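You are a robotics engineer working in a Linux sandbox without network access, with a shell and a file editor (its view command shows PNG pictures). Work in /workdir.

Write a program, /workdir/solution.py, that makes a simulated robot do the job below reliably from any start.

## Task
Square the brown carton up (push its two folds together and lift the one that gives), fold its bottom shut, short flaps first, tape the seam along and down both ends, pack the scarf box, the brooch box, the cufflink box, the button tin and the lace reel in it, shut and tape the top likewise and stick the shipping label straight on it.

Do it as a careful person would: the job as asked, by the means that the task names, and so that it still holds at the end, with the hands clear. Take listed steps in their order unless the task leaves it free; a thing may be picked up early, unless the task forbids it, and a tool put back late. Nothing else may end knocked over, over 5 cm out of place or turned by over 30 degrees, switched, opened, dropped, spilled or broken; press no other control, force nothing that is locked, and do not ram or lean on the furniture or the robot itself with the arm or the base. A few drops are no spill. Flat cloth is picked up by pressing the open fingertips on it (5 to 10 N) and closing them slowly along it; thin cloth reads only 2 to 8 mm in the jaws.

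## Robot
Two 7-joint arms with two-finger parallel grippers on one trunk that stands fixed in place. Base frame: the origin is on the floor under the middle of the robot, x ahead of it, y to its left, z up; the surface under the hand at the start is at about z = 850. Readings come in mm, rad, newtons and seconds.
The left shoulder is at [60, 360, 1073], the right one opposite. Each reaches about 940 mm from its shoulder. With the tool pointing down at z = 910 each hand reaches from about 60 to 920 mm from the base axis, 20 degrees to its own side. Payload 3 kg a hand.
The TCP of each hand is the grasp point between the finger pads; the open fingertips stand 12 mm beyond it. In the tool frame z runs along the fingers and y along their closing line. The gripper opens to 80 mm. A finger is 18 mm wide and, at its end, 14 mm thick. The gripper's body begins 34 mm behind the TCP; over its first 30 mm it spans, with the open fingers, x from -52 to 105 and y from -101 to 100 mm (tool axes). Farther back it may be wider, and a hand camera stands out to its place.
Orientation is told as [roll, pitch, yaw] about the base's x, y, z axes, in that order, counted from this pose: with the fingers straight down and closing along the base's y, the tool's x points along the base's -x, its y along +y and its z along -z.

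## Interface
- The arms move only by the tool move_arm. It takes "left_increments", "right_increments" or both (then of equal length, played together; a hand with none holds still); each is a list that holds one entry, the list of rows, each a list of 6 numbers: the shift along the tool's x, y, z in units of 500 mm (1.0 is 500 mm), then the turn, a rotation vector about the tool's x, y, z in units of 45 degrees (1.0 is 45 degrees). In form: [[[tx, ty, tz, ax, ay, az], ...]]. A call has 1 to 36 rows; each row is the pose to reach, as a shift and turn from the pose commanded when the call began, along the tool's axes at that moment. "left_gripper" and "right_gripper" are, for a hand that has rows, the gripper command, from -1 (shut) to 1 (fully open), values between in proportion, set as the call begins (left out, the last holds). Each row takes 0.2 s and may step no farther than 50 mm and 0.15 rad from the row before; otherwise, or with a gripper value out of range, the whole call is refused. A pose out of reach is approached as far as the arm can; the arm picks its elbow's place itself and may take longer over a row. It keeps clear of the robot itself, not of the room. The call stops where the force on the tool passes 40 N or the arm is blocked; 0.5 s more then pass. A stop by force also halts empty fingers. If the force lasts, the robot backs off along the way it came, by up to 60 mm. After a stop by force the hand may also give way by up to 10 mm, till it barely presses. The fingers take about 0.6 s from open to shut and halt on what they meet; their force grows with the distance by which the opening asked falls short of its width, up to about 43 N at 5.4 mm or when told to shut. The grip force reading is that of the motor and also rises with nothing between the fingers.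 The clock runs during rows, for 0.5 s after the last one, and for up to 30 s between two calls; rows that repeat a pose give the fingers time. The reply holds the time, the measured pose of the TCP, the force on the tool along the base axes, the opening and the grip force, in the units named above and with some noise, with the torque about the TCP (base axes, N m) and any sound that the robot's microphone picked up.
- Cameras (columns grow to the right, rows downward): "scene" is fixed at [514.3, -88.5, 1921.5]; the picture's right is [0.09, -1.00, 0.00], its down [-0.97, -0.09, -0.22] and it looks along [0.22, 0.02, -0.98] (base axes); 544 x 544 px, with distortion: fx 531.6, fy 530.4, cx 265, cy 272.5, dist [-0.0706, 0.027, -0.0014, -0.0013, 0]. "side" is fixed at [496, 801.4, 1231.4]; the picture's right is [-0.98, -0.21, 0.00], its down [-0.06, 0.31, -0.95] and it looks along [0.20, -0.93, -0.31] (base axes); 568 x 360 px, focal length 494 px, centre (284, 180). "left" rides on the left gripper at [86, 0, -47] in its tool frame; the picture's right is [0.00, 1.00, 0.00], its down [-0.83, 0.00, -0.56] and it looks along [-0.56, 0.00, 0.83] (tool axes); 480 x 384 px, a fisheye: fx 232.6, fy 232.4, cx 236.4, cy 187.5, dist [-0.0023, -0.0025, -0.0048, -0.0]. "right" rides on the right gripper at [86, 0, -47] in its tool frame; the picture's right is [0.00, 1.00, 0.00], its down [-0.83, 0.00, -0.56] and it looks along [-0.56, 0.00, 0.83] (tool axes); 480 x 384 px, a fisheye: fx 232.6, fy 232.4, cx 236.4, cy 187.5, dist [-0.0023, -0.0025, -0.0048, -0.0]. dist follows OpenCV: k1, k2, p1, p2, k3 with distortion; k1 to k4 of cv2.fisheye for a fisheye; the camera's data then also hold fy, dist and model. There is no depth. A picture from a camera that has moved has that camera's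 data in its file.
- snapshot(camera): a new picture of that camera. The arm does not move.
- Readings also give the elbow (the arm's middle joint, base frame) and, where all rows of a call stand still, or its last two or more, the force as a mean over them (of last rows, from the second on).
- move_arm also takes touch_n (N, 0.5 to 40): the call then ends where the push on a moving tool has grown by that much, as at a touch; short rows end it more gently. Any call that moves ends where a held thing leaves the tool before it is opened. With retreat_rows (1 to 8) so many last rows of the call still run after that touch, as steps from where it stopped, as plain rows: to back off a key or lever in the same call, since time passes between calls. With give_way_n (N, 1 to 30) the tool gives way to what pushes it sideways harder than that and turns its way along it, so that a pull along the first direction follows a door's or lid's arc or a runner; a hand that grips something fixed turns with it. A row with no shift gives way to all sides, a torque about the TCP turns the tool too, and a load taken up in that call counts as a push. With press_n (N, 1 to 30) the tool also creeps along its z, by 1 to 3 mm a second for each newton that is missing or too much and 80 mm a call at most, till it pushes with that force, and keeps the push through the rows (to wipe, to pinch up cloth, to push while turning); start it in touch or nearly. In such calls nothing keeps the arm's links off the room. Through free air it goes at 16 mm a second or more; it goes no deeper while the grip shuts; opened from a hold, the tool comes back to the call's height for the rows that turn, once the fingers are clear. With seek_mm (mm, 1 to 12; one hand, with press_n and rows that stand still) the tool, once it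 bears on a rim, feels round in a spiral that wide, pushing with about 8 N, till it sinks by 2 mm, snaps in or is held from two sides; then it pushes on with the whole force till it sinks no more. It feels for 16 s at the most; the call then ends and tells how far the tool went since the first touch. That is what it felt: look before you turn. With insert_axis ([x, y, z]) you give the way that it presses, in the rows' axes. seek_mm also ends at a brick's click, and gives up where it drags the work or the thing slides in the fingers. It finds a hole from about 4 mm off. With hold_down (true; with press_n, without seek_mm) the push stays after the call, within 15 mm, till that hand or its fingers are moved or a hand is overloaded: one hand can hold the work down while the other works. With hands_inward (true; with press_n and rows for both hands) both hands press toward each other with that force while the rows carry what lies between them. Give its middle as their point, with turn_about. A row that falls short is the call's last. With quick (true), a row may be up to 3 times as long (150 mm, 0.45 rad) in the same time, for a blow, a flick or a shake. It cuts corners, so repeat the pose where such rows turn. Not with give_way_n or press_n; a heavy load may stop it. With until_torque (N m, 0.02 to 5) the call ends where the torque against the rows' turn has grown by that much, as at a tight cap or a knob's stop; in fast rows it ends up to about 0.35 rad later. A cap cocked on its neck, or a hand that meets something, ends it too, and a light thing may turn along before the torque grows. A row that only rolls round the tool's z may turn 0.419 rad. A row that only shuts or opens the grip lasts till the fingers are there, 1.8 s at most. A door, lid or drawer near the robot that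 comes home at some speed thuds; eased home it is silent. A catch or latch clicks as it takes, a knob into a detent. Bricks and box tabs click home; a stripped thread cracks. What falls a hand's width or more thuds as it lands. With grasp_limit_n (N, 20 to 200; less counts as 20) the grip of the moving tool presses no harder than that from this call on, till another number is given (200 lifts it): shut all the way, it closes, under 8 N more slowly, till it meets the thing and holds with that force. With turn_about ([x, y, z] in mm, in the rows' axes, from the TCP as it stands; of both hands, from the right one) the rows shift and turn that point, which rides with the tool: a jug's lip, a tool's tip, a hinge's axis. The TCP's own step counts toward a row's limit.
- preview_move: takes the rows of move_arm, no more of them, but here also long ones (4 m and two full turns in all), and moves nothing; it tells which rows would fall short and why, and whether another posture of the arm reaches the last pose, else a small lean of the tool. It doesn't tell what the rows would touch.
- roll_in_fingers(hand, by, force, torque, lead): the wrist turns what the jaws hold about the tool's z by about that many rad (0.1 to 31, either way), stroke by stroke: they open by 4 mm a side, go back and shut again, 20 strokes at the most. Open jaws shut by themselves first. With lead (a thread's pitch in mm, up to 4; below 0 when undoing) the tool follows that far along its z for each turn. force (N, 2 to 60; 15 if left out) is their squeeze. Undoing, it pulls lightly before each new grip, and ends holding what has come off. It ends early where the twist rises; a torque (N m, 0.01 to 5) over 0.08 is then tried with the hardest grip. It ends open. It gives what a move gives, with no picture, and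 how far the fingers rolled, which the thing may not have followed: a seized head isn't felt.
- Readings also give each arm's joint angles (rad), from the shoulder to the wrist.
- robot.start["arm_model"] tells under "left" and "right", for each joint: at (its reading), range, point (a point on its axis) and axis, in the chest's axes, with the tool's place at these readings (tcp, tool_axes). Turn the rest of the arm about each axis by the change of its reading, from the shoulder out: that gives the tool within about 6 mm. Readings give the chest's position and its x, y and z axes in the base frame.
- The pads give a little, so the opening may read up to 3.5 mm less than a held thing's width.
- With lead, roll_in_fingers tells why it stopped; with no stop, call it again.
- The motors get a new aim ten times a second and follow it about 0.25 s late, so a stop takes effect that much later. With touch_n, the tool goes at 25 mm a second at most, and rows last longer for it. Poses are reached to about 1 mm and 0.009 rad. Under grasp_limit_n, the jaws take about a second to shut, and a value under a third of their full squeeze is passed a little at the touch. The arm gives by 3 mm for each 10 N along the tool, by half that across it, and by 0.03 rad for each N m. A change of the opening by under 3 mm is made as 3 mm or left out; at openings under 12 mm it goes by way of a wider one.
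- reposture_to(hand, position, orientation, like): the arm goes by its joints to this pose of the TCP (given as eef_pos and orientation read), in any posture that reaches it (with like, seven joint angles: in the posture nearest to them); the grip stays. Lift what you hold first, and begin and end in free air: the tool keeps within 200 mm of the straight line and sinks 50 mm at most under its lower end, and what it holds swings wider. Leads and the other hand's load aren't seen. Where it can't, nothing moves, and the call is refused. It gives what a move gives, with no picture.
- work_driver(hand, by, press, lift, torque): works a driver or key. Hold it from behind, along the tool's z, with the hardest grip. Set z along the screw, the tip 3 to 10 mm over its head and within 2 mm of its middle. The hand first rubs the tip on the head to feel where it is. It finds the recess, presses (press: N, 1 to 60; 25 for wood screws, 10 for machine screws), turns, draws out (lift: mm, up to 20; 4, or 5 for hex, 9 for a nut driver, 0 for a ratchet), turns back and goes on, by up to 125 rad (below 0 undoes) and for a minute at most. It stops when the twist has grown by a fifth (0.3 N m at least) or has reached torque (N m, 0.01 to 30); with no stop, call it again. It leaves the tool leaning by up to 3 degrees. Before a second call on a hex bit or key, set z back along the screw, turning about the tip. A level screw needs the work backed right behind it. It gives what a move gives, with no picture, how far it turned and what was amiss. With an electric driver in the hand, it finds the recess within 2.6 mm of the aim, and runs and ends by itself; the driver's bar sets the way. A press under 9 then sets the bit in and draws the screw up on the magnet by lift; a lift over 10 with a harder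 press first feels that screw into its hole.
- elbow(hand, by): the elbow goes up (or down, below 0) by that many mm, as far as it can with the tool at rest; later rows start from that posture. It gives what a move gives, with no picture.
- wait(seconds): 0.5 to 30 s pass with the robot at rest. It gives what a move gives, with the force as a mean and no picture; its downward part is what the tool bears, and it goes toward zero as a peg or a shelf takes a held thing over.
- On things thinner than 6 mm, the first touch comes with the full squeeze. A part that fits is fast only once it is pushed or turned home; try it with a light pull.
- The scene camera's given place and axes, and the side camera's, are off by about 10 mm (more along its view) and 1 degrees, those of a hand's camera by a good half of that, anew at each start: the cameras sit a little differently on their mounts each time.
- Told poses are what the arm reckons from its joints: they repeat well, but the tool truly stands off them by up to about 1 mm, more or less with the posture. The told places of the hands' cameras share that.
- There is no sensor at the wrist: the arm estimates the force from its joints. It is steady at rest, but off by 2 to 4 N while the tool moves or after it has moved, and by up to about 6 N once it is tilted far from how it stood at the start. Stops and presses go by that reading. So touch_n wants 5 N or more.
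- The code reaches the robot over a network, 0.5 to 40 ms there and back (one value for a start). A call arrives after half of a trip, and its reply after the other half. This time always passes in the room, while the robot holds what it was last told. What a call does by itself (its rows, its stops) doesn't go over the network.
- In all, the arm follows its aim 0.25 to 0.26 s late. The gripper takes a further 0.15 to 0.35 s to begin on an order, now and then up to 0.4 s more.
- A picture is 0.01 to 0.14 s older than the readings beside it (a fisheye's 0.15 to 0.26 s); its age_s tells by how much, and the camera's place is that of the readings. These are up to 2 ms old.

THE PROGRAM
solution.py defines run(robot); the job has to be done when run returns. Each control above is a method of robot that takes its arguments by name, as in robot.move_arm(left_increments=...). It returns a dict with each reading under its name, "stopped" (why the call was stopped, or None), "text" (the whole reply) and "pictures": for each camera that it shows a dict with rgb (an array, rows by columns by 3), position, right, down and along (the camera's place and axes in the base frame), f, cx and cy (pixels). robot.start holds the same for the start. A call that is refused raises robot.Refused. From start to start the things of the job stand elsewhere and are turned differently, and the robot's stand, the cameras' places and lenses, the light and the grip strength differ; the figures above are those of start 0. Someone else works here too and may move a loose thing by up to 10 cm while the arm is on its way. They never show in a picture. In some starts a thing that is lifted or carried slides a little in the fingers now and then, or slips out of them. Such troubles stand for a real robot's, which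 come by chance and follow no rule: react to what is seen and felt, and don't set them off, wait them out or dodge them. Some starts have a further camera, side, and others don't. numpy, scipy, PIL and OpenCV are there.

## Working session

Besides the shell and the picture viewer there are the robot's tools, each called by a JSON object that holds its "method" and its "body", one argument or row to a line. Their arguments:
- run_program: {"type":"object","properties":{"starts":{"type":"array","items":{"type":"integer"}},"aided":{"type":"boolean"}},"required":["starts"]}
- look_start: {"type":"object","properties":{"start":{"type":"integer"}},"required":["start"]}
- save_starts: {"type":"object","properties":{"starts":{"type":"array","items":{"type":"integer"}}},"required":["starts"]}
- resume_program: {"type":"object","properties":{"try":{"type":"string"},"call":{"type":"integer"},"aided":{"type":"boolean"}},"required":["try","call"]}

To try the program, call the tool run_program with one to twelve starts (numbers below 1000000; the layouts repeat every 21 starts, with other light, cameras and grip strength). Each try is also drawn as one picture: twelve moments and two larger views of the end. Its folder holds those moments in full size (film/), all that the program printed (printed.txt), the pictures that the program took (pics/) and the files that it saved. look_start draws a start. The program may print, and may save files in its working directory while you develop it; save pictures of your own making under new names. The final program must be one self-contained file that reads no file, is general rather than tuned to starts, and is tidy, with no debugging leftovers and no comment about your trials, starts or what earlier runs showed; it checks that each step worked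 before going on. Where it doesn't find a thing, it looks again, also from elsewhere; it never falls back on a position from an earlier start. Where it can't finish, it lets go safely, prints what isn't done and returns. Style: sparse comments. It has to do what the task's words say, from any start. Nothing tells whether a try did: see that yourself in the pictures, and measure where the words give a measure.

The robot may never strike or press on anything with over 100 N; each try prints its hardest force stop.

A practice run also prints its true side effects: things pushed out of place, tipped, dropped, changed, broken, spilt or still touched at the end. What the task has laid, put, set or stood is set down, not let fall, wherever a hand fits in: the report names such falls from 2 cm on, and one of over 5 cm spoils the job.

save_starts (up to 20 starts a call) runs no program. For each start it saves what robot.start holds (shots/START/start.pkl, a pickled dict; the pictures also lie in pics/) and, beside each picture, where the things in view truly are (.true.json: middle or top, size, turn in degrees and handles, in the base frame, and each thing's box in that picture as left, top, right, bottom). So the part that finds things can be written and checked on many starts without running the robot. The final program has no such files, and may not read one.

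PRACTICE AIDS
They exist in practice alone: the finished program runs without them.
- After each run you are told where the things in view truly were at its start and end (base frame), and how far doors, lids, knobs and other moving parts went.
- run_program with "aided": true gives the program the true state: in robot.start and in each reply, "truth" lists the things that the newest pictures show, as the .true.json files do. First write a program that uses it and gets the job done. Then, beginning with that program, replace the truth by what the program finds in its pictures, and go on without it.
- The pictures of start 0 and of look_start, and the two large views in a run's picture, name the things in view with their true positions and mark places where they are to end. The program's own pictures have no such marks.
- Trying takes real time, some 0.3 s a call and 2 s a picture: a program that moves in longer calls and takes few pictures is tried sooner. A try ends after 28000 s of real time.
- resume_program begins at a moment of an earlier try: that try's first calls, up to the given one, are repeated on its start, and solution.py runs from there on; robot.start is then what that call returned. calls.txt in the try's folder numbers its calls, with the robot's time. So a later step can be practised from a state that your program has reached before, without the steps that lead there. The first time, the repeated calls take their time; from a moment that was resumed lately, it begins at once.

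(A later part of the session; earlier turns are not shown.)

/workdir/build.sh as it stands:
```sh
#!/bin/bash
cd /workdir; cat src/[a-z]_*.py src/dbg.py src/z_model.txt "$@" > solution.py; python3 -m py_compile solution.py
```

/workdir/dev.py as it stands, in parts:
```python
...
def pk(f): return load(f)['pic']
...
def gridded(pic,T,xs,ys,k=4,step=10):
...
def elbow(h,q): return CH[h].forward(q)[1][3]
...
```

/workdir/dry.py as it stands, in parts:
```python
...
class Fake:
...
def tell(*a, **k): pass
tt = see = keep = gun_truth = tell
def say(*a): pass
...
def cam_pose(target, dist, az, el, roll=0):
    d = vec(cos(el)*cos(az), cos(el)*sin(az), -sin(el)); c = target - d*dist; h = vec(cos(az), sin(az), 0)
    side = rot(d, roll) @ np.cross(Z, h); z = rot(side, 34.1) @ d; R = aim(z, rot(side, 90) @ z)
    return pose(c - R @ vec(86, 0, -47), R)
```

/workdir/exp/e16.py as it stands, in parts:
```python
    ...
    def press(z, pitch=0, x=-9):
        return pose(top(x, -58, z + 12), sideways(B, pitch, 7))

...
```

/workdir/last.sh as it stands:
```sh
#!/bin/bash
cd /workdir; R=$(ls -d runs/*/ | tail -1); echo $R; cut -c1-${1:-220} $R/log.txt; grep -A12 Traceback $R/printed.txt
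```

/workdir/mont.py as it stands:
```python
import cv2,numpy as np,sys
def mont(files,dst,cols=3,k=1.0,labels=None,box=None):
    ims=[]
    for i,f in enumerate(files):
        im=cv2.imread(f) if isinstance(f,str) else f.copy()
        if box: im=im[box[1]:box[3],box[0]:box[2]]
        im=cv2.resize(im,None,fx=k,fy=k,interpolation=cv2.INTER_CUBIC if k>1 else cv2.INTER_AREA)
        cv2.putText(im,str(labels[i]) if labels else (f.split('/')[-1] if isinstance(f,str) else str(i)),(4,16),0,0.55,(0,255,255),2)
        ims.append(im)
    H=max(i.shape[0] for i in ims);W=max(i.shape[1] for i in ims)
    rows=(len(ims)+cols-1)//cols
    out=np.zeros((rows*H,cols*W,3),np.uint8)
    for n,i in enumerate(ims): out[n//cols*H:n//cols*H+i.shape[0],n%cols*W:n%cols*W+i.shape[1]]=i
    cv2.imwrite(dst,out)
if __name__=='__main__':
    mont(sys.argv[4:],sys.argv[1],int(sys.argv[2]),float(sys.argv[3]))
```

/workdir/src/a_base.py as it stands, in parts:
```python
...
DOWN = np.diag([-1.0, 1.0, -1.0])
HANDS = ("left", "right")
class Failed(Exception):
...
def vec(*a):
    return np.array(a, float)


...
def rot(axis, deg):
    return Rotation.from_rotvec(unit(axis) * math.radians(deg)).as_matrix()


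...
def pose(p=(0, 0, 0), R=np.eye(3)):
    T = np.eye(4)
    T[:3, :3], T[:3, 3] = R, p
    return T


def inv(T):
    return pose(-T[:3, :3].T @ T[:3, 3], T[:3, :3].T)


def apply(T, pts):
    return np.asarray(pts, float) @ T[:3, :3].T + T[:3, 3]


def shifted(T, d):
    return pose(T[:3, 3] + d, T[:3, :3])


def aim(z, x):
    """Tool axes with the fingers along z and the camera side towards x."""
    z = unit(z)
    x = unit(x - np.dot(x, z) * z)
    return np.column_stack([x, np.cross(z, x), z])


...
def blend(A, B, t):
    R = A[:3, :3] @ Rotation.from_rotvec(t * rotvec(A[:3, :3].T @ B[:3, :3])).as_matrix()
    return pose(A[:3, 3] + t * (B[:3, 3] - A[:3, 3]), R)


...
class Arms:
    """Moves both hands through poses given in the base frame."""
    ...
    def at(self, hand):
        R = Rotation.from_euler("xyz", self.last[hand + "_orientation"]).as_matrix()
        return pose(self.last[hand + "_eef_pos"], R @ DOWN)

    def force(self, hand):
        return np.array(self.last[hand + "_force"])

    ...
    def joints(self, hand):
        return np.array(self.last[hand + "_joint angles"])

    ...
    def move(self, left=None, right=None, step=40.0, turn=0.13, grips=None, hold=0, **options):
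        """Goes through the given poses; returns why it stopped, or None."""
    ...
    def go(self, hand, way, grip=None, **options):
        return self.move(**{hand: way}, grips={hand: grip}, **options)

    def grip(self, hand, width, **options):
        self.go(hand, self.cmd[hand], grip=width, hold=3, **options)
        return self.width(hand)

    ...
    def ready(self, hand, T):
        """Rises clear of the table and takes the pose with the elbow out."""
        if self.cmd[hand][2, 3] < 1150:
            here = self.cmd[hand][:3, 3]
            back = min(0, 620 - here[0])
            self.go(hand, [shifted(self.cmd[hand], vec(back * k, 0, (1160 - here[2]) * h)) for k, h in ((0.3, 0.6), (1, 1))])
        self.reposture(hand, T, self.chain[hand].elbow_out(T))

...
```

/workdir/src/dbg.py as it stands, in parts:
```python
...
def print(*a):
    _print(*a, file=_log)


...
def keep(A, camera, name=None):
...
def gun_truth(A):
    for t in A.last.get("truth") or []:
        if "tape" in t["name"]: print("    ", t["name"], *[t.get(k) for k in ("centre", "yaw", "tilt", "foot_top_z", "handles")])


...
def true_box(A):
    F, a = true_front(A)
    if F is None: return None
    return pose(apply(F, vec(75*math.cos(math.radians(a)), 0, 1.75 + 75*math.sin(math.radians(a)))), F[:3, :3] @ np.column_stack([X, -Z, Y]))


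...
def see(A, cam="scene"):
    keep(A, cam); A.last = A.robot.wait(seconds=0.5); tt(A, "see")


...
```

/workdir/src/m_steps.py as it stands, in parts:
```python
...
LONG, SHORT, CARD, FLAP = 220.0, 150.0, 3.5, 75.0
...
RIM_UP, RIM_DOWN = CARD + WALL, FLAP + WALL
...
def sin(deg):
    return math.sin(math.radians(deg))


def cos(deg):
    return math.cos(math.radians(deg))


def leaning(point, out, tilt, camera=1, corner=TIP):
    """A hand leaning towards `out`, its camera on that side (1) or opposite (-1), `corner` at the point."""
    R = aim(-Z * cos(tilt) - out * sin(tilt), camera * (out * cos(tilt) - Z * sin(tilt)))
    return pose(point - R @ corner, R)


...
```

View /workdir/v/a.png

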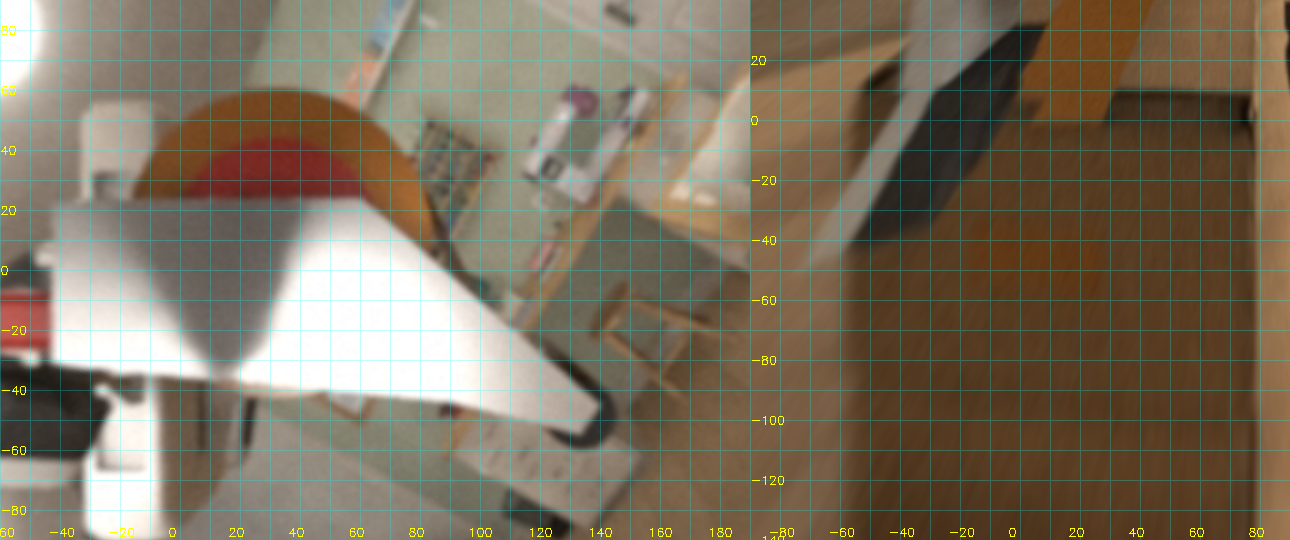

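```bash
cd /workdir
grep -n "222.7\|224.6" runs/040_start2/calls.txt; cat > src/n_tape.py <<'EOF'


# The tape gun's frame lies at its middle, x from the handle to the roller, z along the roll's axis.
HANDLE = pose(vec(-48, -16, -1), DOWN)
ROLLER = vec(142, -47, 0)
END = LONG / 2 + CARD


def take_gun(A, G):
    aside = shifted(G, vec(-20, 70, 0))
    A.ready("right", pose(vec(*(G @ HANDLE)[:2, 3] - (40, -30), 1160), (G @ HANDLE)[:3, :3]))
    A.go("right", shifted(G @ HANDLE, 70 * Z), grip=45)
    A.go("right", shifted(G @ HANDLE, 23 * Z), step=15, hold=1)
    A.grip("right", 0)
    A.go("right", shifted(aside @ HANDLE, 25 * Z), step=10, hold=1)
    A.grip("right", 45)
    A.go("right", aside @ HANDLE, step=5, hold=1)
    A.grip("right", 0); chk(A, "gripped", ["right"]); gun_truth(A)
    A.go("right", shifted(aside @ HANDLE, 30 * Z), step=8)
    return aside


def rolling(B, x, z, slope):
    """The hand that holds the roller at x, z of the carton, the gun's handle raised by the slope."""
    R = np.column_stack([X * cos(slope) - Z * sin(slope), X * sin(slope) + Z * cos(slope), -Y])
    return B @ pose(vec(x, 0, z) - R @ ROLLER, R) @ HANDLE


def roller_at(A, B):
    return apply(inv(B) @ A.at("right") @ inv(HANDLE), ROLLER)


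def tape_seam(A, B, top):
    ahead, side = B[:3, 0], B[:3, 1]

    def aside(z):
        return leaning(apply(B, vec(-10, 62, top + z)), side, 55, corner=vec(9, 0, 12))

    A.go("left", shifted(A.cmd["left"], -3.5 * Z), step=4)
    A.go("right", rolling(B, END + 30, top - 56, 80), step=15); rl(A, B, top, "free")
    A.go("right", rolling(B, END + 5, top - 56, 80), step=4, hold=2); rl(A, B, top, "wall")
    wall = roller_at(A, B)[0] - 7.5
    A.go("right", rolling(B, wall, top - 56, 80), step=4, hold=1); rl(A, B, top, "wall")
    A.go("right", rolling(B, wall, top - 30, 80), step=4); rl(A, B, top, "up")
    A.go("right", rolling(B, wall, top - 3, 80), step=4); rl(A, B, top, "up")
    A.go("right", [rolling(B, wall - 2, top + 4, 77), rolling(B, wall - 8, top + 7, 74)], step=3); rl(A, B, top, "edge")
    A.go("right", rolling(B, 25, top + 7, 65), step=7); rl(A, B, top, "mid")
    here = A.cmd["left"]
    A.go("left", [shifted(here, 20 * Z - 20 * ahead), shifted(blend(here, aside(20), 0.4), 40 * side - 35 * ahead + 18 * Z),
                  shifted(aside(25), 20 * side), aside(20)], step=15, grip=80)
    A.go("left", aside(-7), step=5); rl(A, B, top, "aside")
    A.go("right", [rolling(B, -40, top + 7, 58), rolling(B, 5 - END, top + 7, 45)], step=7); rl(A, B, top, "end")
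    A.go("right", [rolling(B, 1 - END, top + 3, 41), rolling(B, 1 - END, top - 6, 35)], step=3, hold=1); rl(A, B, top, "edge")
    wall = roller_at(A, B)[0] + 9.5
    A.go("right", rolling(B, wall, top - 30, 35), step=4); rl(A, B, top, "down")
    A.go("right", rolling(B, wall, top - 54, 35), step=4, hold=1); rl(A, B, top, "down")
    A.go("right", [rolling(B, wall - 20, top - 56, 35), rolling(B, wall - 115, top - 56, 35)], step=10); rl(A, B, top, "off")
    A.go("right", [rolling(B, -END - 90, top, 45), shifted(rolling(B, -END - 60, top + 60, 60), -200 * side)], step=25)
    A.go("left", aside(60), step=15)
EOF
cat >> src/dbg.py <<'EOF'


def chk(A, tag, hands=HANDS):
    tell(A, tag, hands); tt(A)
    if A.last["stopped"]: raise Failed("stop")


def rl(A, B, top, tag):
    p = roller_at(A, B) - vec(0, 0, top)
    b = true_box(A)
    b = np.zeros((4, 4)) if b is None else inv(B) @ b
    print(tag, "roller", p, "F", A.force("right") @ B[:3, :3], "L", A.force("left") @ B[:3, :3], "box", b[:3, 3], [l for l in A.last["text"].split("\n") if "heard" in l or "leant" in l])
    if A.last["stopped"]: raise Failed("stop")
EOF
sed -i 's/^tt = see = keep = gun_truth = tell/tt = see = keep = gun_truth = chk = rl = tell/' dry.py
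cat > exp/e21.py <<'EOF'


def main(A):
    B, top = pose(vec(702, -38.9, 850), rot(Z, -16.7)), RIM_DOWN + CARD
    tape_seam(A, B, top)
    P = lambda x, y, z, yaw: pose(vec(x, y, z), rot(Z, yaw) @ DOWN)
    A.go("left", cam_pose(apply(B, vec(-90, 0, top)), 200, -30, 40)); keep(A, "left")
    A.go("left", [P(600, 120, 1200, -60), P(720, 40, 1150, -130), pose(vec(850, -5, 1075), aim(vec(.55, -.25, -.8), vec(1, -0.1, 0)))]); keep(A, "left"); say(A)
    A.go("left", [P(720, 40, 1150, -130), P(660, 120, 1200, -60)]); see(A)
EOF
./build.sh exp/e21.py
```

```text
118:118 222.7 s move_arm
119:119 224.6 s move_arm
120:120 224.6 s snapshot
```

{"method": "resume_program", "body": {
  "try": "040_start2",
  "call": 118,
  "aided": true
}}

```text
start 2: the program ran to its end; ended at 281 s after 24 calls; force stops 0; side effects: pc gun is still touched; picture: runs/045_start2/film.png
truly, at the start (base frame, mm): brown carton middle [715.0, -15.0, 852.0], turned -95.0 degrees; scarf box middle [686.0, 278.0, 872.0], turned 83.0 degrees; brown carton inside top [671.0, -11.0, 928.0], turned -95.0 degrees; brooch box middle [765.0, 220.0, 871.0], turned 83.0 degrees; cufflink box middle [776.0, 315.0, 873.0], turned 83.0 degrees; button tin middle [847.0, 210.0, 873.0], turned 83.0 degrees; lace reel middle [859.0, 305.0, 873.0], turned 83.0 degrees; shipping label middle [984.0, -318.0, 925.0], turned -89.0 degrees; brown carton back bottom flap middle [615.0, -157.0, 861.0], turned to 0.0 degrees (shut 90.0, open 0.0); brown carton right bottom flap middle [616.0, -192.0, 854.0], turned to -0.0 degrees (shut 90.0, open 0.0); brown carton back wall middle [703.0, -164.0, 861.0], turned to 178.0 degrees (shut 90.0, open 0.0); brown carton right wall middle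 [701.0, -199.0, 854.0], turned to 2.0 degrees (shut 90.0, open 0.0); brown carton front bottom flap middle [627.0, -8.0, 852.0], turned to 0.0 degrees (shut 90.0, open 0.0); brown carton left bottom flap middle [633.0, 27.0, 858.0], turned to 0.0 degrees (shut 90.0, open 0.0); brown carton back top flap middle [792.0, -171.0, 861.0], turned to 0.0 degrees (shut 90.0, open 0.0); brown carton left wall middle [718.0, 20.0, 858.0], turned to 2.0 degrees (shut 90.0, open 0.0)
truly, at the end (base frame, mm): brown carton middle [676.0, -110.0, 976.0], turned -17.0 degrees; scarf box middle [686.0, 278.0, 872.0], turned 83.0 degrees; brown carton inside top [698.0, -37.0, 1021.0], turned -17.0 degrees; brooch box middle [765.0, 220.0, 871.0], turned 83.0 degrees; cufflink box middle [776.0, 315.0, 873.0], turned 83.0 degrees; button tin middle [847.0, 210.0, 873.0], turned 83.0 degrees; lace reel middle [859.0, 305.0, 873.0], turned 83.0 degrees; shipping label middle [984.0, -318.0, 925.0], turned -89.0 degrees; red tape gun middle [452.0, -172.0, 1237.0], turned -16.0 degrees; brown carton back bottom flap middle [713.0, -1.0, 1027.0], turned to 90.3 degrees (shut 90.0, open 0.0); brown carton left bottom flap middle [629.0, -17.0, 1023.0], turned to 90.0 degrees (shut 90.0, open 0.0); brown carton back wall middle [724.0, 36.0, 976.0], turned to 91.5 degrees (shut 90.0, open 0.0); brown carton front bottom flap middle [687.0, -74.0, 1027.0], turned to 90.3 degrees (shut 90.0, open 0.0); brown carton left wall middle [593.0, -5.0, 976.0], turned to 88.5 degrees (shut 90.0, open 0.0); brown carton right bottom flap middle [771.0, -58.0, 1023.0], turned to 90.0 degrees (shut 90.0, open 0.0); brown carton right wall middle [807.0, -69.0, 976.0], turned to 88.5 degrees (shut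 90.0, open 0.0)
truly, parts that move: brown carton back bottom flap turns from 90 (shut) to 0 (open) degrees: 0 at the start, 0 to 90.3 on the way, 90.3 at the end; brown carton right bottom flap turns from 90 (shut) to 0 (open) degrees: -0 at the start, -0 to 90 on the way, 90 at the end; brown carton back wall turns from 90 (shut) to 0 (open) degrees: 178 at the start, 91.5 to 178 on the way, 91.5 at the end; brown carton right wall turns from 90 (shut) to 0 (open) degrees: 2 at the start, 2 to 88.5 on the way, 88.5 at the end; brown carton front bottom flap turns from 90 (shut) to 0 (open) degrees: 0 at the start, 0 to 90.3 on the way, 90.3 at the end; brown carton left bottom flap turns from 90 (shut) to 0 (open) degrees: 0 at the start, 0 to 90 on the way, 90 at the end; brown carton back top flap turns from 90 (shut) to 0 (open) degrees: 0 at the start, 0 to 0.9 on the way, 0.9 at the end; brown carton left wall turns from 90 (shut) to 0 (open) degrees: 2 at the start, 2 to 88.5 on the way, 88.5 at the end
```

```bash
cd /workdir && ./last.sh 170; cat > walls.py <<'EOF'
exec(open('dev.py').read())
R=sorted(glob.glob('runs/*/'))[-1]
x,y,yaw,top=map(float,sys.argv[1:5]); n=int(sys.argv[5]) if len(sys.argv)>5 else 1
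B=pose(vec(x,y,850),rot(Z,yaw))
p1=pk(R+f'p{n:02d}_left.pkl'); p2=pk(R+f'p{n+1:02d}_left.pkl')
a=gridded(p1,B@pose(vec(-113.5,0,top),np.column_stack([-Y,Z,-X])),(-90,90),(-110,30),k=2,step=20)
b=gridded(p1,B@pose(vec(0,0,top)),(-130,130),(-70,70),k=2,step=20)
c=gridded(p2,B@pose(vec(113.5,0,top),np.column_stack([Y,Z,X])),(-90,90),(-110,30),k=2,step=20)
c=cv2.convertScaleAbs(c,alpha=1.5)
cv2.imwrite('v/a.png',np.hstack([a,b,c]))
EOF
python3 walls.py 702 -39 -16.7 179.9
```

```text
runs/045_start2/
free roller [143.   -0.4 -55.4] F [-4.1  4.9 -7.4] L [-0.1 -0.1 17.6] box [ -0.1   0.2 126.3] []
wall roller [125.4  -1.9 -55.4] F [ 2.8  4.9 -7.8] L [-0.7 -0.3 17.8] box [ -0.    0.2 126.6] []
wall roller [125.1  -1.8 -55.4] F [ 2.9  4.6 -7.7] L [-0.5 -0.3 17.8] box [ -0.    0.2 126.4] []
up roller [124.   -2.3 -29.7] F [ 0.   4.4 -9.2] L [-1.4 -0.1 17.8] box [ -0.    0.2 126.7] ['heard: rip']
up roller [122.2  -1.5  -1.6] F [-0.5  4.2 -7. ] L [-0.9 -0.2 17.9] box [ -0.1   0.2 126.3] ['heard: rip']
edge roller [110.5   0.1   8.9] F [-2.6  5.7 -2. ] L [ 0.7 -0.1 17.1] box [ -0.1   0.2 126.3] ['heard: rip']
mid roller [25.5 -1.6  9.5] F [-1.6  5.  -0.5] L [ 0.8 -0.1 17.1] box [ -0.1   0.2 126.3] ['heard: rip, rip']
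aside roller [24.9 -1.3  9.9] F [-3.9  5.2  0.2] L [ 0.8 -1.7 17.8] box [ -2.4   1.1 126.3] []
end roller [-108.2   -1.    10.4] F [-2.4  5.5 -3.3] L [ 1.4 -1.3 17.7] box [ -2.4   1.1 126.3] ['heard: rip, rip, rip, rip']
edge roller [-110.     0.9    2.1] F [-3.   5.8  2.2] L [ 1.4 -1.3 17.6] box [ -2.4   1.1 126.3] []
down roller [-97.    0.9 -20.6] F [-4.3  5.3  2.8] L [ 1.7 -0.9 17.6] box [ -2.4   1.1 126.3] ['heard: rip, rip']
down roller [-95.5   0.2 -41.9] F [-4.7  5.3  4.3] L [ 1.8 -1.  17.7] box [ -2.4   1.1 126.3] []
off roller [-216.4   -0.5  -53.7] F [-2.   4.4 -8.4] L [ 2.  -1.6 18. ] box [ -2.4   1.1 126.3] ['heard: rip, snap']
[ 0.5  0.8 -0.2  1.1  0.2  0.6 -2.8] [ 0.2 -0.8 -0.   2.7  1.7  1.1  0.7]
      see wall=88 b[L90 R90 F90 B90] t[- - - -] at [700.  -37.1 976.3] yaw -16.7 v[   0    0 -100]
```

View /workdir/v/a.png

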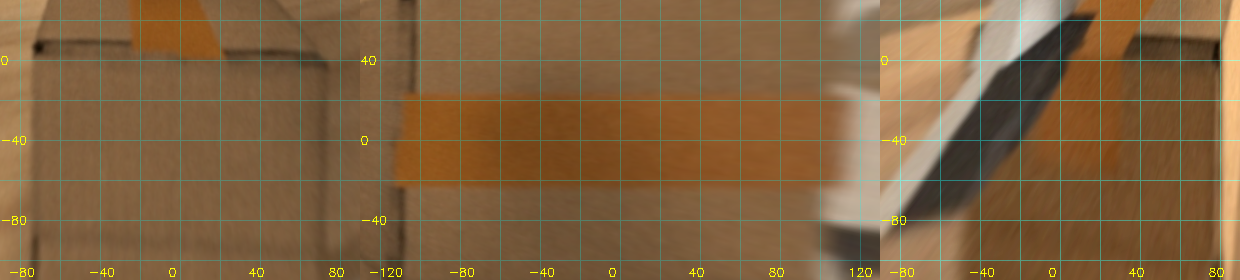

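```bash
cd /workdir && python3 - <<'EOF'
s=open('/workdir/src/n_tape.py').read()
s=s.replace("ROLLER = vec(142, -47, 0)","ROLLER = vec(139.5, -47, 0)")
a=s.index('    A.go("left", shifted(A.cmd["left"], -3.5 * Z)'); b=s.index('    here = A.cmd["left"]')
s=s[:a]+'''    A.go("left", shifted(A.cmd["left"], -3.5 * Z), step=4)
    A.go("right", rolling(B, END + 30, top - 54, 85), step=15); rl(A, B, top, "free")
    A.go("right", rolling(B, END + 5, top - 54, 85), step=4, hold=1); rl(A, B, top, "wall")
    wall = roller_at(A, B)[0] - 8.5
    A.go("right", rolling(B, wall, top - 54, 85), step=4); rl(A, B, top, "wall")
    A.go("right", rolling(B, wall, top - 30, 85), step=4); rl(A, B, top, "up")
    A.go("right", rolling(B, wall, top - 3, 82), step=4); rl(A, B, top, "up")
    A.go("right", [rolling(B, wall - 1, top + 5, 78), rolling(B, wall - 7, top + 8.5, 74)], step=3); rl(A, B, top, "edge")
    A.go("right", rolling(B, 25, top + 8.5, 65), step=7); rl(A, B, top, "mid")
'''+s[b:]
a=s.index('    A.go("right", [rolling(B, -40, top + 7, 58)'); b=s.index('    A.go("left", aside(60), step=15)')
s=s[:a]+'''    A.go("right", [rolling(B, -40, top + 8, 55), rolling(B, 8 - END, top + 7, 40)], step=7); rl(A, B, top, "end")
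    A.go("right", [rolling(B, -END - 8, top + 8, 33), rolling(B, -END - 14, top, 26), rolling(B, -END - 13, top - 8, 20)], step=4); rl(A, B, top, "edge")
    A.go("right", rolling(B, -END - 6, top - 8, 20), step=3, hold=1); rl(A, B, top, "wall")
    wall = roller_at(A, B)[0] + 8
    A.go("right", [rolling(B, wall, top - 8, 20), rolling(B, wall, top - 30, 20)], step=4); rl(A, B, top, "down")
    A.go("right", rolling(B, wall, top - 54, 20), step=4, hold=1); rl(A, B, top, "down")
    A.go("right", [rolling(B, wall - 20, top - 56, 20), rolling(B, wall - 110, top - 20, 35)], step=10); rl(A, B, top, "off")
    A.go("right", [rolling(B, -END - 90, top + 30, 45), shifted(rolling(B, -END - 60, top + 60, 60), -200 * side)], step=25)
'''+s[b:]
open('/workdir/src/n_tape.py','w').write(s)
EOF
cat > t2.py <<'EOF'
exec(open('dev.py').read()); exec(open('dry.py').read())
for c,top in (((702,-39),RIM_DOWN+CARD),((650,-60),RIM_DOWN+CARD),((702,-39),RIM_UP+CARD),((650,-60),RIM_UP+CARD)):
    print(c,top)
    B=pose(vec(*c,850),rot(Z,-17))
    A=Arms(Fake([[1.6,0.4,-1.,2.1,0.7,0.,-0.2],[0,0.7,0.2,1.1,1.5,1,1.2]])); Fake.near=0
    A.go("left",leaning(apply(B,vec(-85,0,top)),-B[:3,0],45,corner=vec(9,0,12)),grip=46)
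    A.go("right",rolling(B,END+40,top+40,80),grip=22)
    Fake.gun=True; Fake.near=15
    tape_seam(A,B,top); print(A.joints("right"))
EOF
python3 t2.py; ./build.sh exp/e21.py
```

```text
(702, -39) 179.9
[ 0.16 -0.81 -0.03  2.72  1.71  1.15  0.67]
(650, -60) 179.9
[ 0.26 -1.06 -0.13  2.86  1.59  1.07  0.78]
(702, -39) 108.4
[ 0.06 -0.74  0.04  2.83  1.79  1.25  0.49]
(650, -60) 108.4
[ 0.14 -0.99 -0.08  2.98  1.68  1.18  0.6 ]
```

{"method": "resume_program", "body": {
  "try": "040_start2",
  "call": 118,
  "aided": true
}}

```text
start 2: the program ran to its end; ended at 284 s after 25 calls; force stops 0; side effects: pc gun is still touched; picture: runs/046_start2/film.png
truly, at the start (base frame, mm): brown carton middle [715.0, -15.0, 852.0], turned -95.0 degrees; scarf box middle [686.0, 278.0, 872.0], turned 83.0 degrees; brown carton inside top [671.0, -11.0, 928.0], turned -95.0 degrees; brooch box middle [765.0, 220.0, 871.0], turned 83.0 degrees; cufflink box middle [776.0, 315.0, 873.0], turned 83.0 degrees; button tin middle [847.0, 210.0, 873.0], turned 83.0 degrees; lace reel middle [859.0, 305.0, 873.0], turned 83.0 degrees; shipping label middle [984.0, -318.0, 925.0], turned -89.0 degrees; brown carton back bottom flap middle [615.0, -157.0, 861.0], turned to 0.0 degrees (shut 90.0, open 0.0); brown carton right bottom flap middle [616.0, -192.0, 854.0], turned to -0.0 degrees (shut 90.0, open 0.0); brown carton back wall middle [703.0, -164.0, 861.0], turned to 178.0 degrees (shut 90.0, open 0.0); brown carton right wall middle [701.0, -199.0, 854.0], turned to 2.0 degrees (shut 90.0, open 0.0); brown carton front bottom flap middle [627.0, -8.0, 852.0], turned to 0.0 degrees (shut 90.0, open 0.0); brown carton left bottom flap middle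 [633.0, 27.0, 858.0], turned to 0.0 degrees (shut 90.0, open 0.0); brown carton back top flap middle [792.0, -171.0, 861.0], turned to 0.0 degrees (shut 90.0, open 0.0); brown carton left wall middle [718.0, 20.0, 858.0], turned to 2.0 degrees (shut 90.0, open 0.0)
truly, at the end (base frame, mm): brown carton middle [684.0, -113.0, 976.0], turned -15.0 degrees; scarf box middle [686.0, 278.0, 872.0], turned 83.0 degrees; brown carton inside top [704.0, -39.0, 1021.0], turned -15.0 degrees; brooch box middle [765.0, 220.0, 871.0], turned 83.0 degrees; cufflink box middle [776.0, 315.0, 873.0], turned 83.0 degrees; button tin middle [847.0, 210.0, 873.0], turned 83.0 degrees; lace reel middle [859.0, 305.0, 873.0], turned 83.0 degrees; shipping label middle [984.0, -318.0, 925.0], turned -89.0 degrees; red tape gun middle [451.0, -172.0, 1237.0], turned -17.0 degrees; brown carton back bottom flap middle [717.0, -3.0, 1027.0], turned to 90.3 degrees (shut 90.0, open 0.0); brown carton left bottom flap middle [634.0, -21.0, 1023.0], turned to 90.0 degrees (shut 90.0, open 0.0); brown carton back wall middle [727.0, 34.0, 976.0], turned to 91.5 degrees (shut 90.0, open 0.0); brown carton front bottom flap middle [694.0, -77.0, 1027.0], turned to 90.3 degrees (shut 90.0, open 0.0); brown carton left wall middle [597.0, -11.0, 976.0], turned to 88.5 degrees (shut 90.0, open 0.0); brown carton right bottom flap middle [777.0, -58.0, 1023.0], turned to 90.0 degrees (shut 90.0, open 0.0); brown carton back top flap middle [727.0, 34.0, 888.0], turned to 0.6 degrees (shut 90.0, open 0.0)
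truly, parts that move: brown carton back bottom flap turns from 90 (shut) to 0 (open) degrees: 0 at the start, 0 to 90.3 on the way, 90.3 at the end; brown carton right bottom flap turns from 90 (shut) to 0 (open) degrees: -0 at the start, -0 to 90 on the way, 90 at the end; brown carton back wall turns from 90 (shut) to 0 (open) degrees: 178 at the start, 91.5 to 178 on the way, 91.5 at the end; brown carton right wall turns from 90 (shut) to 0 (open) degrees: 2 at the start, 2 to 88.5 on the way, 88.5 at the end; brown carton front bottom flap turns from 90 (shut) to 0 (open) degrees: 0 at the start, 0 to 90.3 on the way, 90.3 at the end; brown carton left bottom flap turns from 90 (shut) to 0 (open) degrees: 0 at the start, 0 to 90 on the way, 90 at the end; brown carton back top flap turns from 90 (shut) to 0 (open) degrees: 0 at the start, 0 to 0.6 on the way, 0.6 at the end; brown carton left wall turns from 90 (shut) to 0 (open) degrees: 2 at the start, 2 to 88.5 on the way, 88.5 at the end
```

```bash
cd /workdir && ./last.sh 170; python3 walls.py 700 -37 -16.7 179.9
```

```text
runs/046_start2/
free roller [142.4  -0.6 -53.8] F [-3.9  4.8 -7.1] L [ 0.2 -0.4 17.5] box [  0.   -0.  126.3] []
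wall roller [124.5  -1.3 -54.1] F [ 2.4  5.1 -7.2] L [-0.6 -0.3 17.8] box [ -0.    0.2 126.6] []
wall roller [122.9  -1.3 -53.8] F [ 2.3  5.6 -7.8] L [-0.3 -0.1 17.7] box [ -0.    0.2 126.6] []
up roller [122.   -1.9 -29.9] F [-0.   4.7 -8.1] L [-0.8  0.5 18. ] box [ -0.    0.2 126.7] ['heard: rip']
up roller [120.9  -1.8  -2. ] F [ 0.3  4.7 -8.6] L [-0.1  0.7 18.6] box [  0.1  -0.  126.7] ['heard: rip']
edge roller [111.8   0.1   9.8] F [-1.4  6.1 -3.8] L [ 1.3  0.7 17.9] box [  0.   -0.  126.3] ['heard: rip']
mid roller [24.9 -1.8 11.4] F [-2.   5.2 -0.8] L [ 1.8  0.5 17.9] box [  0.   -0.1 126.3] ['heard: rip, rip']
aside roller [25.1  0.1 11.9] F [-3.8  5.7  1.2] L [ 1.5 -1.9 18.2] box [ -2.4   1.  126.3] []
end roller [-104.1    0.1   11.7] F [-3.2  5.3 -1.8] L [ 0.9 -1.9 17. ] box [ -2.4   1.  126.3] ['heard: rip, rip, rip, rip']
edge roller [-128.5    0.8   -7.7] F [-4.8  5.2 -6.2] L [ 1.  -2.  16.9] box [ -2.4   1.  126.3] []
wall roller [-124.3    1.2   -8.5] F [-10.2   5.2  -7.7] L [ 1.1 -2.1 16.7] box [  0.6   0.5 126.3] ['heard: rip']
down roller [-120.7    1.1  -30.3] F [-8.4  5.3 -5.8] L [ 1.1 -2.  16.9] box [  3.5   0.5 126.3] ['heard: rip']
down roller [-120.6    0.9  -54.6] F [-8.6  4.8 -6.5] L [ 1.2 -1.8 16.8] box [  3.5   0.4 126.3] ['heard: rip']
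off roller [-227.2   -1.1  -17.7] F [-3.   5.1 -8.9] L [ 1.2 -1.1 17. ] box [  3.5   0.4 126.3] ['heard: snap']
[ 0.5  0.8 -0.2  1.1  0.2  0.6 -2.8] [ 0.2 -0.8 -0.   2.7  1.7  1.1  0.7]
      see wall=88 b[L90 R90 F90 B90] t[- - - B1] at [705.5 -39.6 976.3] yaw -15.0 v[   0    0 -100]
```

View /workdir/v/a.png

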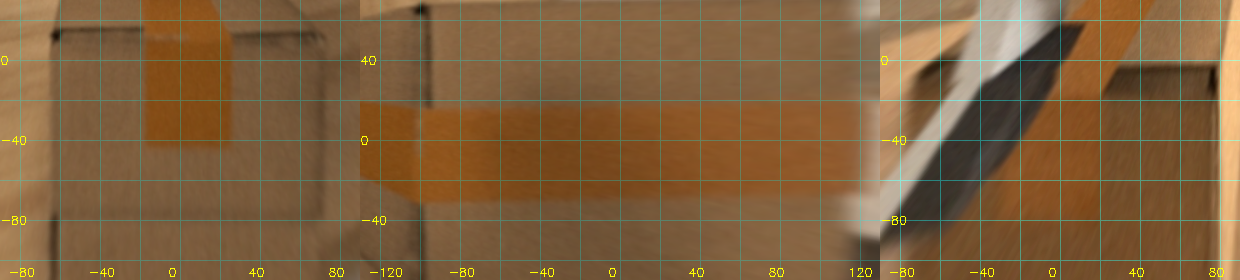

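```bash
cd /workdir && tail -3 runs/046_start2/calls.txt; cat > exp/e22.py <<'EOF'


def main(A):
    B, top = pose(vec(705.5, -39.6, 850), rot(Z, -15)), RIM_DOWN + CARD
    ahead, side = B[:3, 0], B[:3, 1]
    A.go("right", shifted(A.cmd["right"], vec(0, -150, 0)))
    for lean in (0, 15, 30, 45, 55):
        def at(x, z): return leaning(apply(B, vec(x, 45, top + z)), side, lean, corner=vec(9, 0, 12))
        A.go("left", at(0, 20), grip=80)
        A.go("left", at(0, -5), step=5, hold=1); a = true_box(A); f = A.force("left") @ B[:3, :3]
        A.go("left", at(15, -5), step=3, hold=1); b = true_box(A); g = A.force("left") @ B[:3, :3]
        A.go("left", at(0, -5), step=3, hold=1); c = true_box(A); h = A.force("left") @ B[:3, :3]
        print(lean, (b - a)[:3, 3] @ B[:3, :3], (c - a)[:3, 3] @ B[:3, :3], f, g, h)
        A.go("left", at(0, 20))
EOF
./build.sh exp/e22.py
```

```text
141 282.8 s move_arm
142 282.8 s snapshot
143 283.8 s wait
```

{"method": "resume_program", "body": {
  "try": "046_start2",
  "call": 143,
  "aided": true
}}

```text
start 2: the program ran to its end; ended at 321 s after 26 calls; force stops 0; side effects: pc gun is still touched; picture: runs/047_start2/film.png
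truly, at the start (base frame, mm): brown carton middle [715.0, -15.0, 852.0], turned -95.0 degrees; scarf box middle [686.0, 278.0, 872.0], turned 83.0 degrees; brown carton inside top [671.0, -11.0, 928.0], turned -95.0 degrees; brooch box middle [765.0, 220.0, 871.0], turned 83.0 degrees; cufflink box middle [776.0, 315.0, 873.0], turned 83.0 degrees; button tin middle [847.0, 210.0, 873.0], turned 83.0 degrees; lace reel middle [859.0, 305.0, 873.0], turned 83.0 degrees; shipping label middle [984.0, -318.0, 925.0], turned -89.0 degrees; brown carton back bottom flap middle [615.0, -157.0, 861.0], turned to 0.0 degrees (shut 90.0, open 0.0); brown carton right bottom flap middle [616.0, -192.0, 854.0], turned to -0.0 degrees (shut 90.0, open 0.0); brown carton back wall middle [703.0, -164.0, 861.0], turned to 178.0 degrees (shut 90.0, open 0.0); brown carton right wall middle [701.0, -199.0, 854.0], turned to 2.0 degrees (shut 90.0, open 0.0); brown carton front bottom flap middle [627.0, -8.0, 852.0], turned to 0.0 degrees (shut 90.0, open 0.0); brown carton left bottom flap middle [633.0, 27.0, 858.0], turned to 0.0 degrees (shut 90.0, open 0.0); brown carton back top flap middle [792.0, -171.0, 861.0], turned to 0.0 degrees (shut 90.0, open 0.0); brown carton left wall middle [718.0, 20.0, 858.0], turned to 2.0 degrees (shut 90.0, open 0.0)
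truly, at the end (base frame, mm): brown carton middle [690.0, -112.0, 976.0], turned -14.0 degrees; scarf box middle [686.0, 278.0, 872.0], turned 83.0 degrees; brown carton inside top [709.0, -38.0, 1021.0], turned -14.0 degrees; brooch box middle [765.0, 220.0, 871.0], turned 83.0 degrees; cufflink box middle [776.0, 315.0, 873.0], turned 83.0 degrees; button tin middle [847.0, 210.0, 873.0], turned 83.0 degrees; lace reel middle [859.0, 305.0, 873.0], turned 83.0 degrees; shipping label middle [984.0, -318.0, 925.0], turned -89.0 degrees; brown carton back bottom flap middle [722.0, -1.0, 1027.0], turned to 90.2 degrees (shut 90.0, open 0.0); red tape gun middle [451.0, -323.0, 1237.0], turned -17.0 degrees; brown carton front bottom flap middle [700.0, -75.0, 1027.0], turned to 90.2 degrees (shut 90.0, open 0.0); brown carton back wall middle [732.0, 36.0, 976.0], turned to 91.5 degrees (shut 90.0, open 0.0); brown carton left bottom flap middle [639.0, -21.0, 1023.0], turned to 89.9 degrees (shut 90.0, open 0.0); brown carton right bottom flap middle [783.0, -55.0, 1023.0], turned to 89.9 degrees (shut 90.0, open 0.0); brown carton left wall middle [603.0, -10.0, 976.0], turned to 88.5 degrees (shut 90.0, open 0.0); brown carton right wall middle [819.0, -65.0, 976.0], turned to 88.5 degrees (shut 90.0, open 0.0)
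truly, parts that move: brown carton back bottom flap turns from 90 (shut) to 0 (open) degrees: 0 at the start, 0 to 90.3 on the way, 90.2 at the end; brown carton right bottom flap turns from 90 (shut) to 0 (open) degrees: -0 at the start, -0 to 90 on the way, 89.9 at the end; brown carton back wall turns from 90 (shut) to 0 (open) degrees: 178 at the start, 91.5 to 178 on the way, 91.5 at the end; brown carton right wall turns from 90 (shut) to 0 (open) degrees: 2 at the start, 2 to 88.5 on the way, 88.5 at the end; brown carton front bottom flap turns from 90 (shut) to 0 (open) degrees: 0 at the start, 0 to 90.3 on the way, 90.2 at the end; brown carton left bottom flap turns from 90 (shut) to 0 (open) degrees: 0 at the start, 0 to 90 on the way, 89.9 at the end; brown carton back top flap turns from 90 (shut) to 0 (open) degrees: 0 at the start, 0 to 0.6 on the way, 0.6 at the end; brown carton left wall turns from 90 (shut) to 0 (open) degrees: 2 at the start, 2 to 88.5 on the way, 88.5 at the end
```

```bash
cd /workdir && ./last.sh 170
```

```text
runs/047_start2/
0 [10.9 -0.9  0. ] [-1.7 -0.2  0. ] [-0.6  0.2  5.7] [-2.9  0.5  5.1] [ 3.4 -0.8  4.2]
15 [12.3 -0.2 -0. ] [0.1 0.9 0. ] [-0.1 -0.2  6. ] [-2.8 -1.3  4.5] [ 3.5 -0.6  5.2]
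30 [13.1 -0.1  0. ] [1.5 0.6 0.3] [ 0.7 -1.4  6.4] [-2.5 -0.3  4.4] [ 5.9 -1.9  4.9]
45 [13.3  0.3  0. ] [7.9 1.1 0.3] [ 3.5 -1.   6.8] [-1.6 -2.3  5.4] [ 4.9 -1.1  5.6]
55 [0. 0. 0.] [-0.2 -0.   0. ] [ 1.8 -2.4  5.8] [ 1.1 -2.4  5.6] [ 3.1 -0.5  5.1]
```

```bash
cd /workdir
python3 - <<'EOF'
s=open('/workdir/src/n_tape.py').read()
s=s.replace("vec(-10, 62, top + z)), side, 55","vec(-10, 64, top + z)), side, 38")
s=s.replace('''def rolling(B''','''def put_gun(A, G):
    aside = shifted(G, vec(-20, 70, 0))
    here, over = A.cmd["right"], shifted(aside @ HANDLE, 120 * Z)
    A.go("right", [shifted(blend(here, over, 0.5), vec(0, -40, 70)), over, shifted(aside @ HANDLE, 15 * Z)], step=30, turn=0.11)
    A.go("right", aside @ HANDLE, step=4, hold=1); chk(A, "down", ["right"]); gun_truth(A)
    A.grip("right", 45)
    A.go("right", shifted(aside @ HANDLE, 23 * Z), step=8, hold=1)
    A.grip("right", 0)
    A.go("right", shifted(G @ HANDLE, 25 * Z), step=10, hold=1)
    A.grip("right", 45)
    A.go("right", shifted(G @ HANDLE, 120 * Z), step=20); chk(A, "back", ["right"]); gun_truth(A)


def rolling(B''')
s+='''

def turn_over(A, B, goal):
    """Pinches the long walls between the open fingertips of both hands and rolls the carton end over end."""
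    height = 110.0

    def pinch(T, lean, clear):
        hands = []
        for out in (Y, -Y):
            edge = -9 * np.sign(lean)
            R = aim(-out * cos(lean) - Z * sin(lean), -Z)
            hands.append(T @ pose(out * (SHORT / 2 + CARD + clear) - edge * Z - R @ vec(edge, 0, 12), R))
        return hands

    def stage(t):
        lift = np.interp(t, (0, 0.15, 0.3, 0.7, 0.85, 1), (height + 25, 175, 185, 185, 150, RIM_DOWN + CARD - height + 25))
        return blend(B, goal, t) @ pose(lift * Z, rot(Y, 180 * t))

    first, last = B @ pose(height * Z), shifted(stage(1), -25 * Z)
    over = pinch(shifted(first, 110 * Z), 38, 70)
    for hand, T in zip(HANDS, over):
        A.ready(hand, shifted(T, vec(-60, 0, 1170 - T[2, 3])))
    A.move(*zip(over, pinch(shifted(first, 15 * Z), 38, 25), pinch(first, 38, 12)), step=25, grips={"left": 80, "right": 80}); chk(A, "near"); say(A)
    A.move(*pinch(first, 38, -4), step=4, hold=1); chk(A, "pinch")
    for part in np.array_split(np.linspace(0, 1, 21), 4):
        A.move(*zip(*[pinch(stage(t), np.interp(t, (0, 0.5, 1), (38, -15, -22)), -4) for t in part]), step=20, turn=0.1); chk(A, part[-1])
    A.move(*pinch(last, -22, -4), step=5, hold=1); chk(A, "down"); say(A)
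    A.move(*zip(pinch(last, -22, 12), pinch(shifted(last, 30 * Z), -22, 30), pinch(shifted(last, 160 * Z), -35, 80)), step=15); chk(A, "off")
'''
open('/workdir/src/n_tape.py','w').write(s)
EOF
cat > exp/e23.py <<'EOF'


def main(A):
    B, goal = pose(vec(705.5, -39.6, 850), rot(Z, -15)), pose(vec(700, -40, 850), rot(Z, -20))
    put_gun(A, pose(vec(788, -426, 879), rot(Z, -3)))
    A.robot.gun = False
    turn_over(A, B, goal); see(A)
EOF
cat > t2.py <<'EOF'
exec(open('dev.py').read()); exec(open('dry.py').read())
for c,top in (((702,-39),RIM_DOWN+CARD),((650,-60),RIM_UP+CARD)):
    print(c,top)
    B=pose(vec(*c,850),rot(Z,-17))
    A=Arms(Fake([[1.6,0.4,-1.,2.1,0.7,0.,-0.2],[0,0.7,0.2,1.1,1.5,1,1.2]])); Fake.near=0
    A.go("left",leaning(apply(B,vec(-85,0,top)),-B[:3,0],45,corner=vec(9,0,12)),grip=46)
    A.go("right",rolling(B,END+40,top+40,80),grip=22)
    Fake.gun=True; Fake.near=20
    tape_seam(A,B,top); print(A.joints("right"))
    put_gun(A,pose(vec(788, -426, 879), rot(Z, -3))); Fake.gun=False
    say=lambda A:print(A.joints("left"),A.joints("right"),elbow("left",A.joints("left")),elbow("right",A.joints("right")))
    turn_over(A,B,B)
EOF
python3 t2.py
```

```text
(702, -39) 179.9
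[ 0.16 -0.81 -0.03  2.72  1.71  1.15  0.67]
[ 0.09  0.77  0.18  1.33  0.83  1.26 -1.99] [ 0.07  0.34  0.16  2.03  1.3   0.74 -2.07] [ 335.79  318.98 1242.94] [ 239.59 -333.69 1344.66]
[0.1  0.91 0.15 1.28 1.1  1.37 0.99] [-0.1   0.5   0.32  2.    1.61  0.86  0.71] [ 357.34  318.8  1201.48] [ 281.79 -357.24 1312.93]
(650, -60) 108.4
[ 0.14 -0.99 -0.08  2.98  1.68  1.18  0.6 ]
[ 0.09  0.62  0.23  1.58  0.87  1.15 -2.04] [ 0.09  0.2   0.12  2.22  1.37  0.76 -2.16] [ 306.38  317.69 1283.07] [ 201.05 -337.66 1366.82]
[0.1  0.77 0.2  1.54 1.13 1.28 0.9 ] [-0.04  0.36  0.21  2.19  1.68  0.94  0.63] [ 334.33  316.55 1244.69] [ 248.75 -350.97 1339.53]
```

```bash
cd /workdir && ./build.sh exp/e23.py
```

```text
(no output)
```

{"method": "resume_program", "body": {
  "try": "046_start2",
  "call": 143,
  "aided": true
}}

```text
start 2: the program ran to its end; ended at 329 s after 21 calls; force stops 0; side effects: none; picture: runs/048_start2/film.png
truly, at the start (base frame, mm): brown carton middle [715.0, -15.0, 852.0], turned -95.0 degrees; scarf box middle [686.0, 278.0, 872.0], turned 83.0 degrees; brown carton inside top [671.0, -11.0, 928.0], turned -95.0 degrees; brooch box middle [765.0, 220.0, 871.0], turned 83.0 degrees; cufflink box middle [776.0, 315.0, 873.0], turned 83.0 degrees; button tin middle [847.0, 210.0, 873.0], turned 83.0 degrees; lace reel middle [859.0, 305.0, 873.0], turned 83.0 degrees; shipping label middle [984.0, -318.0, 925.0], turned -89.0 degrees; brown carton back bottom flap middle [615.0, -157.0, 861.0], turned to 0.0 degrees (shut 90.0, open 0.0); brown carton right bottom flap middle [616.0, -192.0, 854.0], turned to -0.0 degrees (shut 90.0, open 0.0); brown carton back wall middle [703.0, -164.0, 861.0], turned to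 178.0 degrees (shut 90.0, open 0.0); brown carton right wall middle [701.0, -199.0, 854.0], turned to 2.0 degrees (shut 90.0, open 0.0); brown carton front bottom flap middle [627.0, -8.0, 852.0], turned to 0.0 degrees (shut 90.0, open 0.0); brown carton left bottom flap middle [633.0, 27.0, 858.0], turned to 0.0 degrees (shut 90.0, open 0.0); brown carton back top flap middle [792.0, -171.0, 861.0], turned to 0.0 degrees (shut 90.0, open 0.0); brown carton left wall middle [718.0, 20.0, 858.0], turned to 2.0 degrees (shut 90.0, open 0.0)
truly, at the end (base frame, mm): brown carton middle [615.0, -90.0, 976.0], turned -20.0 degrees; scarf box middle [686.0, 278.0, 872.0], turned 83.0 degrees; brown carton inside top [641.0, -18.0, 1021.0], turned -20.0 degrees; brooch box middle [765.0, 220.0, 871.0], turned 83.0 degrees; cufflink box middle [776.0, 315.0, 873.0], turned 83.0 degrees; button tin middle [847.0, 210.0, 873.0], turned 83.0 degrees; lace reel middle [859.0, 305.0, 873.0], turned 83.0 degrees; shipping label middle [984.0, -318.0, 925.0], turned -89.0 degrees; brown carton back wall middle [671.0, 53.0, 976.0], turned to 91.5 degrees (shut 90.0, open 0.0); brown carton back bottom flap middle [658.0, 17.0, 1027.0], turned to 90.2 degrees (shut 90.0, open 0.0); brown carton front bottom flap middle [628.0, -54.0, 1027.0], turned to 90.2 degrees (shut 90.0, open 0.0); brown carton right bottom flap middle [712.0, -43.0, 1023.0], turned to 89.9 degrees (shut 90.0, open 0.0); brown carton right wall middle [748.0, -57.0, 976.0], turned to 88.5 degrees (shut 90.0, open 0.0); brown carton left bottom flap middle [573.0, 6.0, 1023.0], turned to 89.9 degrees (shut 90.0, open 0.0); brown carton back top flap middle [671.0, 53.0, 888.0], turned to 0.6 degrees (shut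 90.0, open 0.0); brown carton front top flap middle [615.0, -90.0, 888.0], turned to 0.3 degrees (shut 90.0, open 0.0)
truly, parts that move: brown carton back bottom flap turns from 90 (shut) to 0 (open) degrees: 0 at the start, 0 to 90.3 on the way, 90.2 at the end; brown carton right bottom flap turns from 90 (shut) to 0 (open) degrees: -0 at the start, -0 to 90 on the way, 89.9 at the end; brown carton back wall turns from 90 (shut) to 0 (open) degrees: 178 at the start, 91.5 to 178 on the way, 91.5 at the end; brown carton right wall turns from 90 (shut) to 0 (open) degrees: 2 at the start, 2 to 88.5 on the way, 88.5 at the end; brown carton front bottom flap turns from 90 (shut) to 0 (open) degrees: 0 at the start, 0 to 90.3 on the way, 90.2 at the end; brown carton left bottom flap turns from 90 (shut) to 0 (open) degrees: 0 at the start, 0 to 90 on the way, 89.9 at the end; brown carton back top flap turns from 90 (shut) to 0 (open) degrees: 0 at the start, 0 to 0.7 on the way, 0.6 at the end; brown carton left wall turns from 90 (shut) to 0 (open) degrees: 2 at the start, 2 to 88.5 on the way, 88.5 at the end
```

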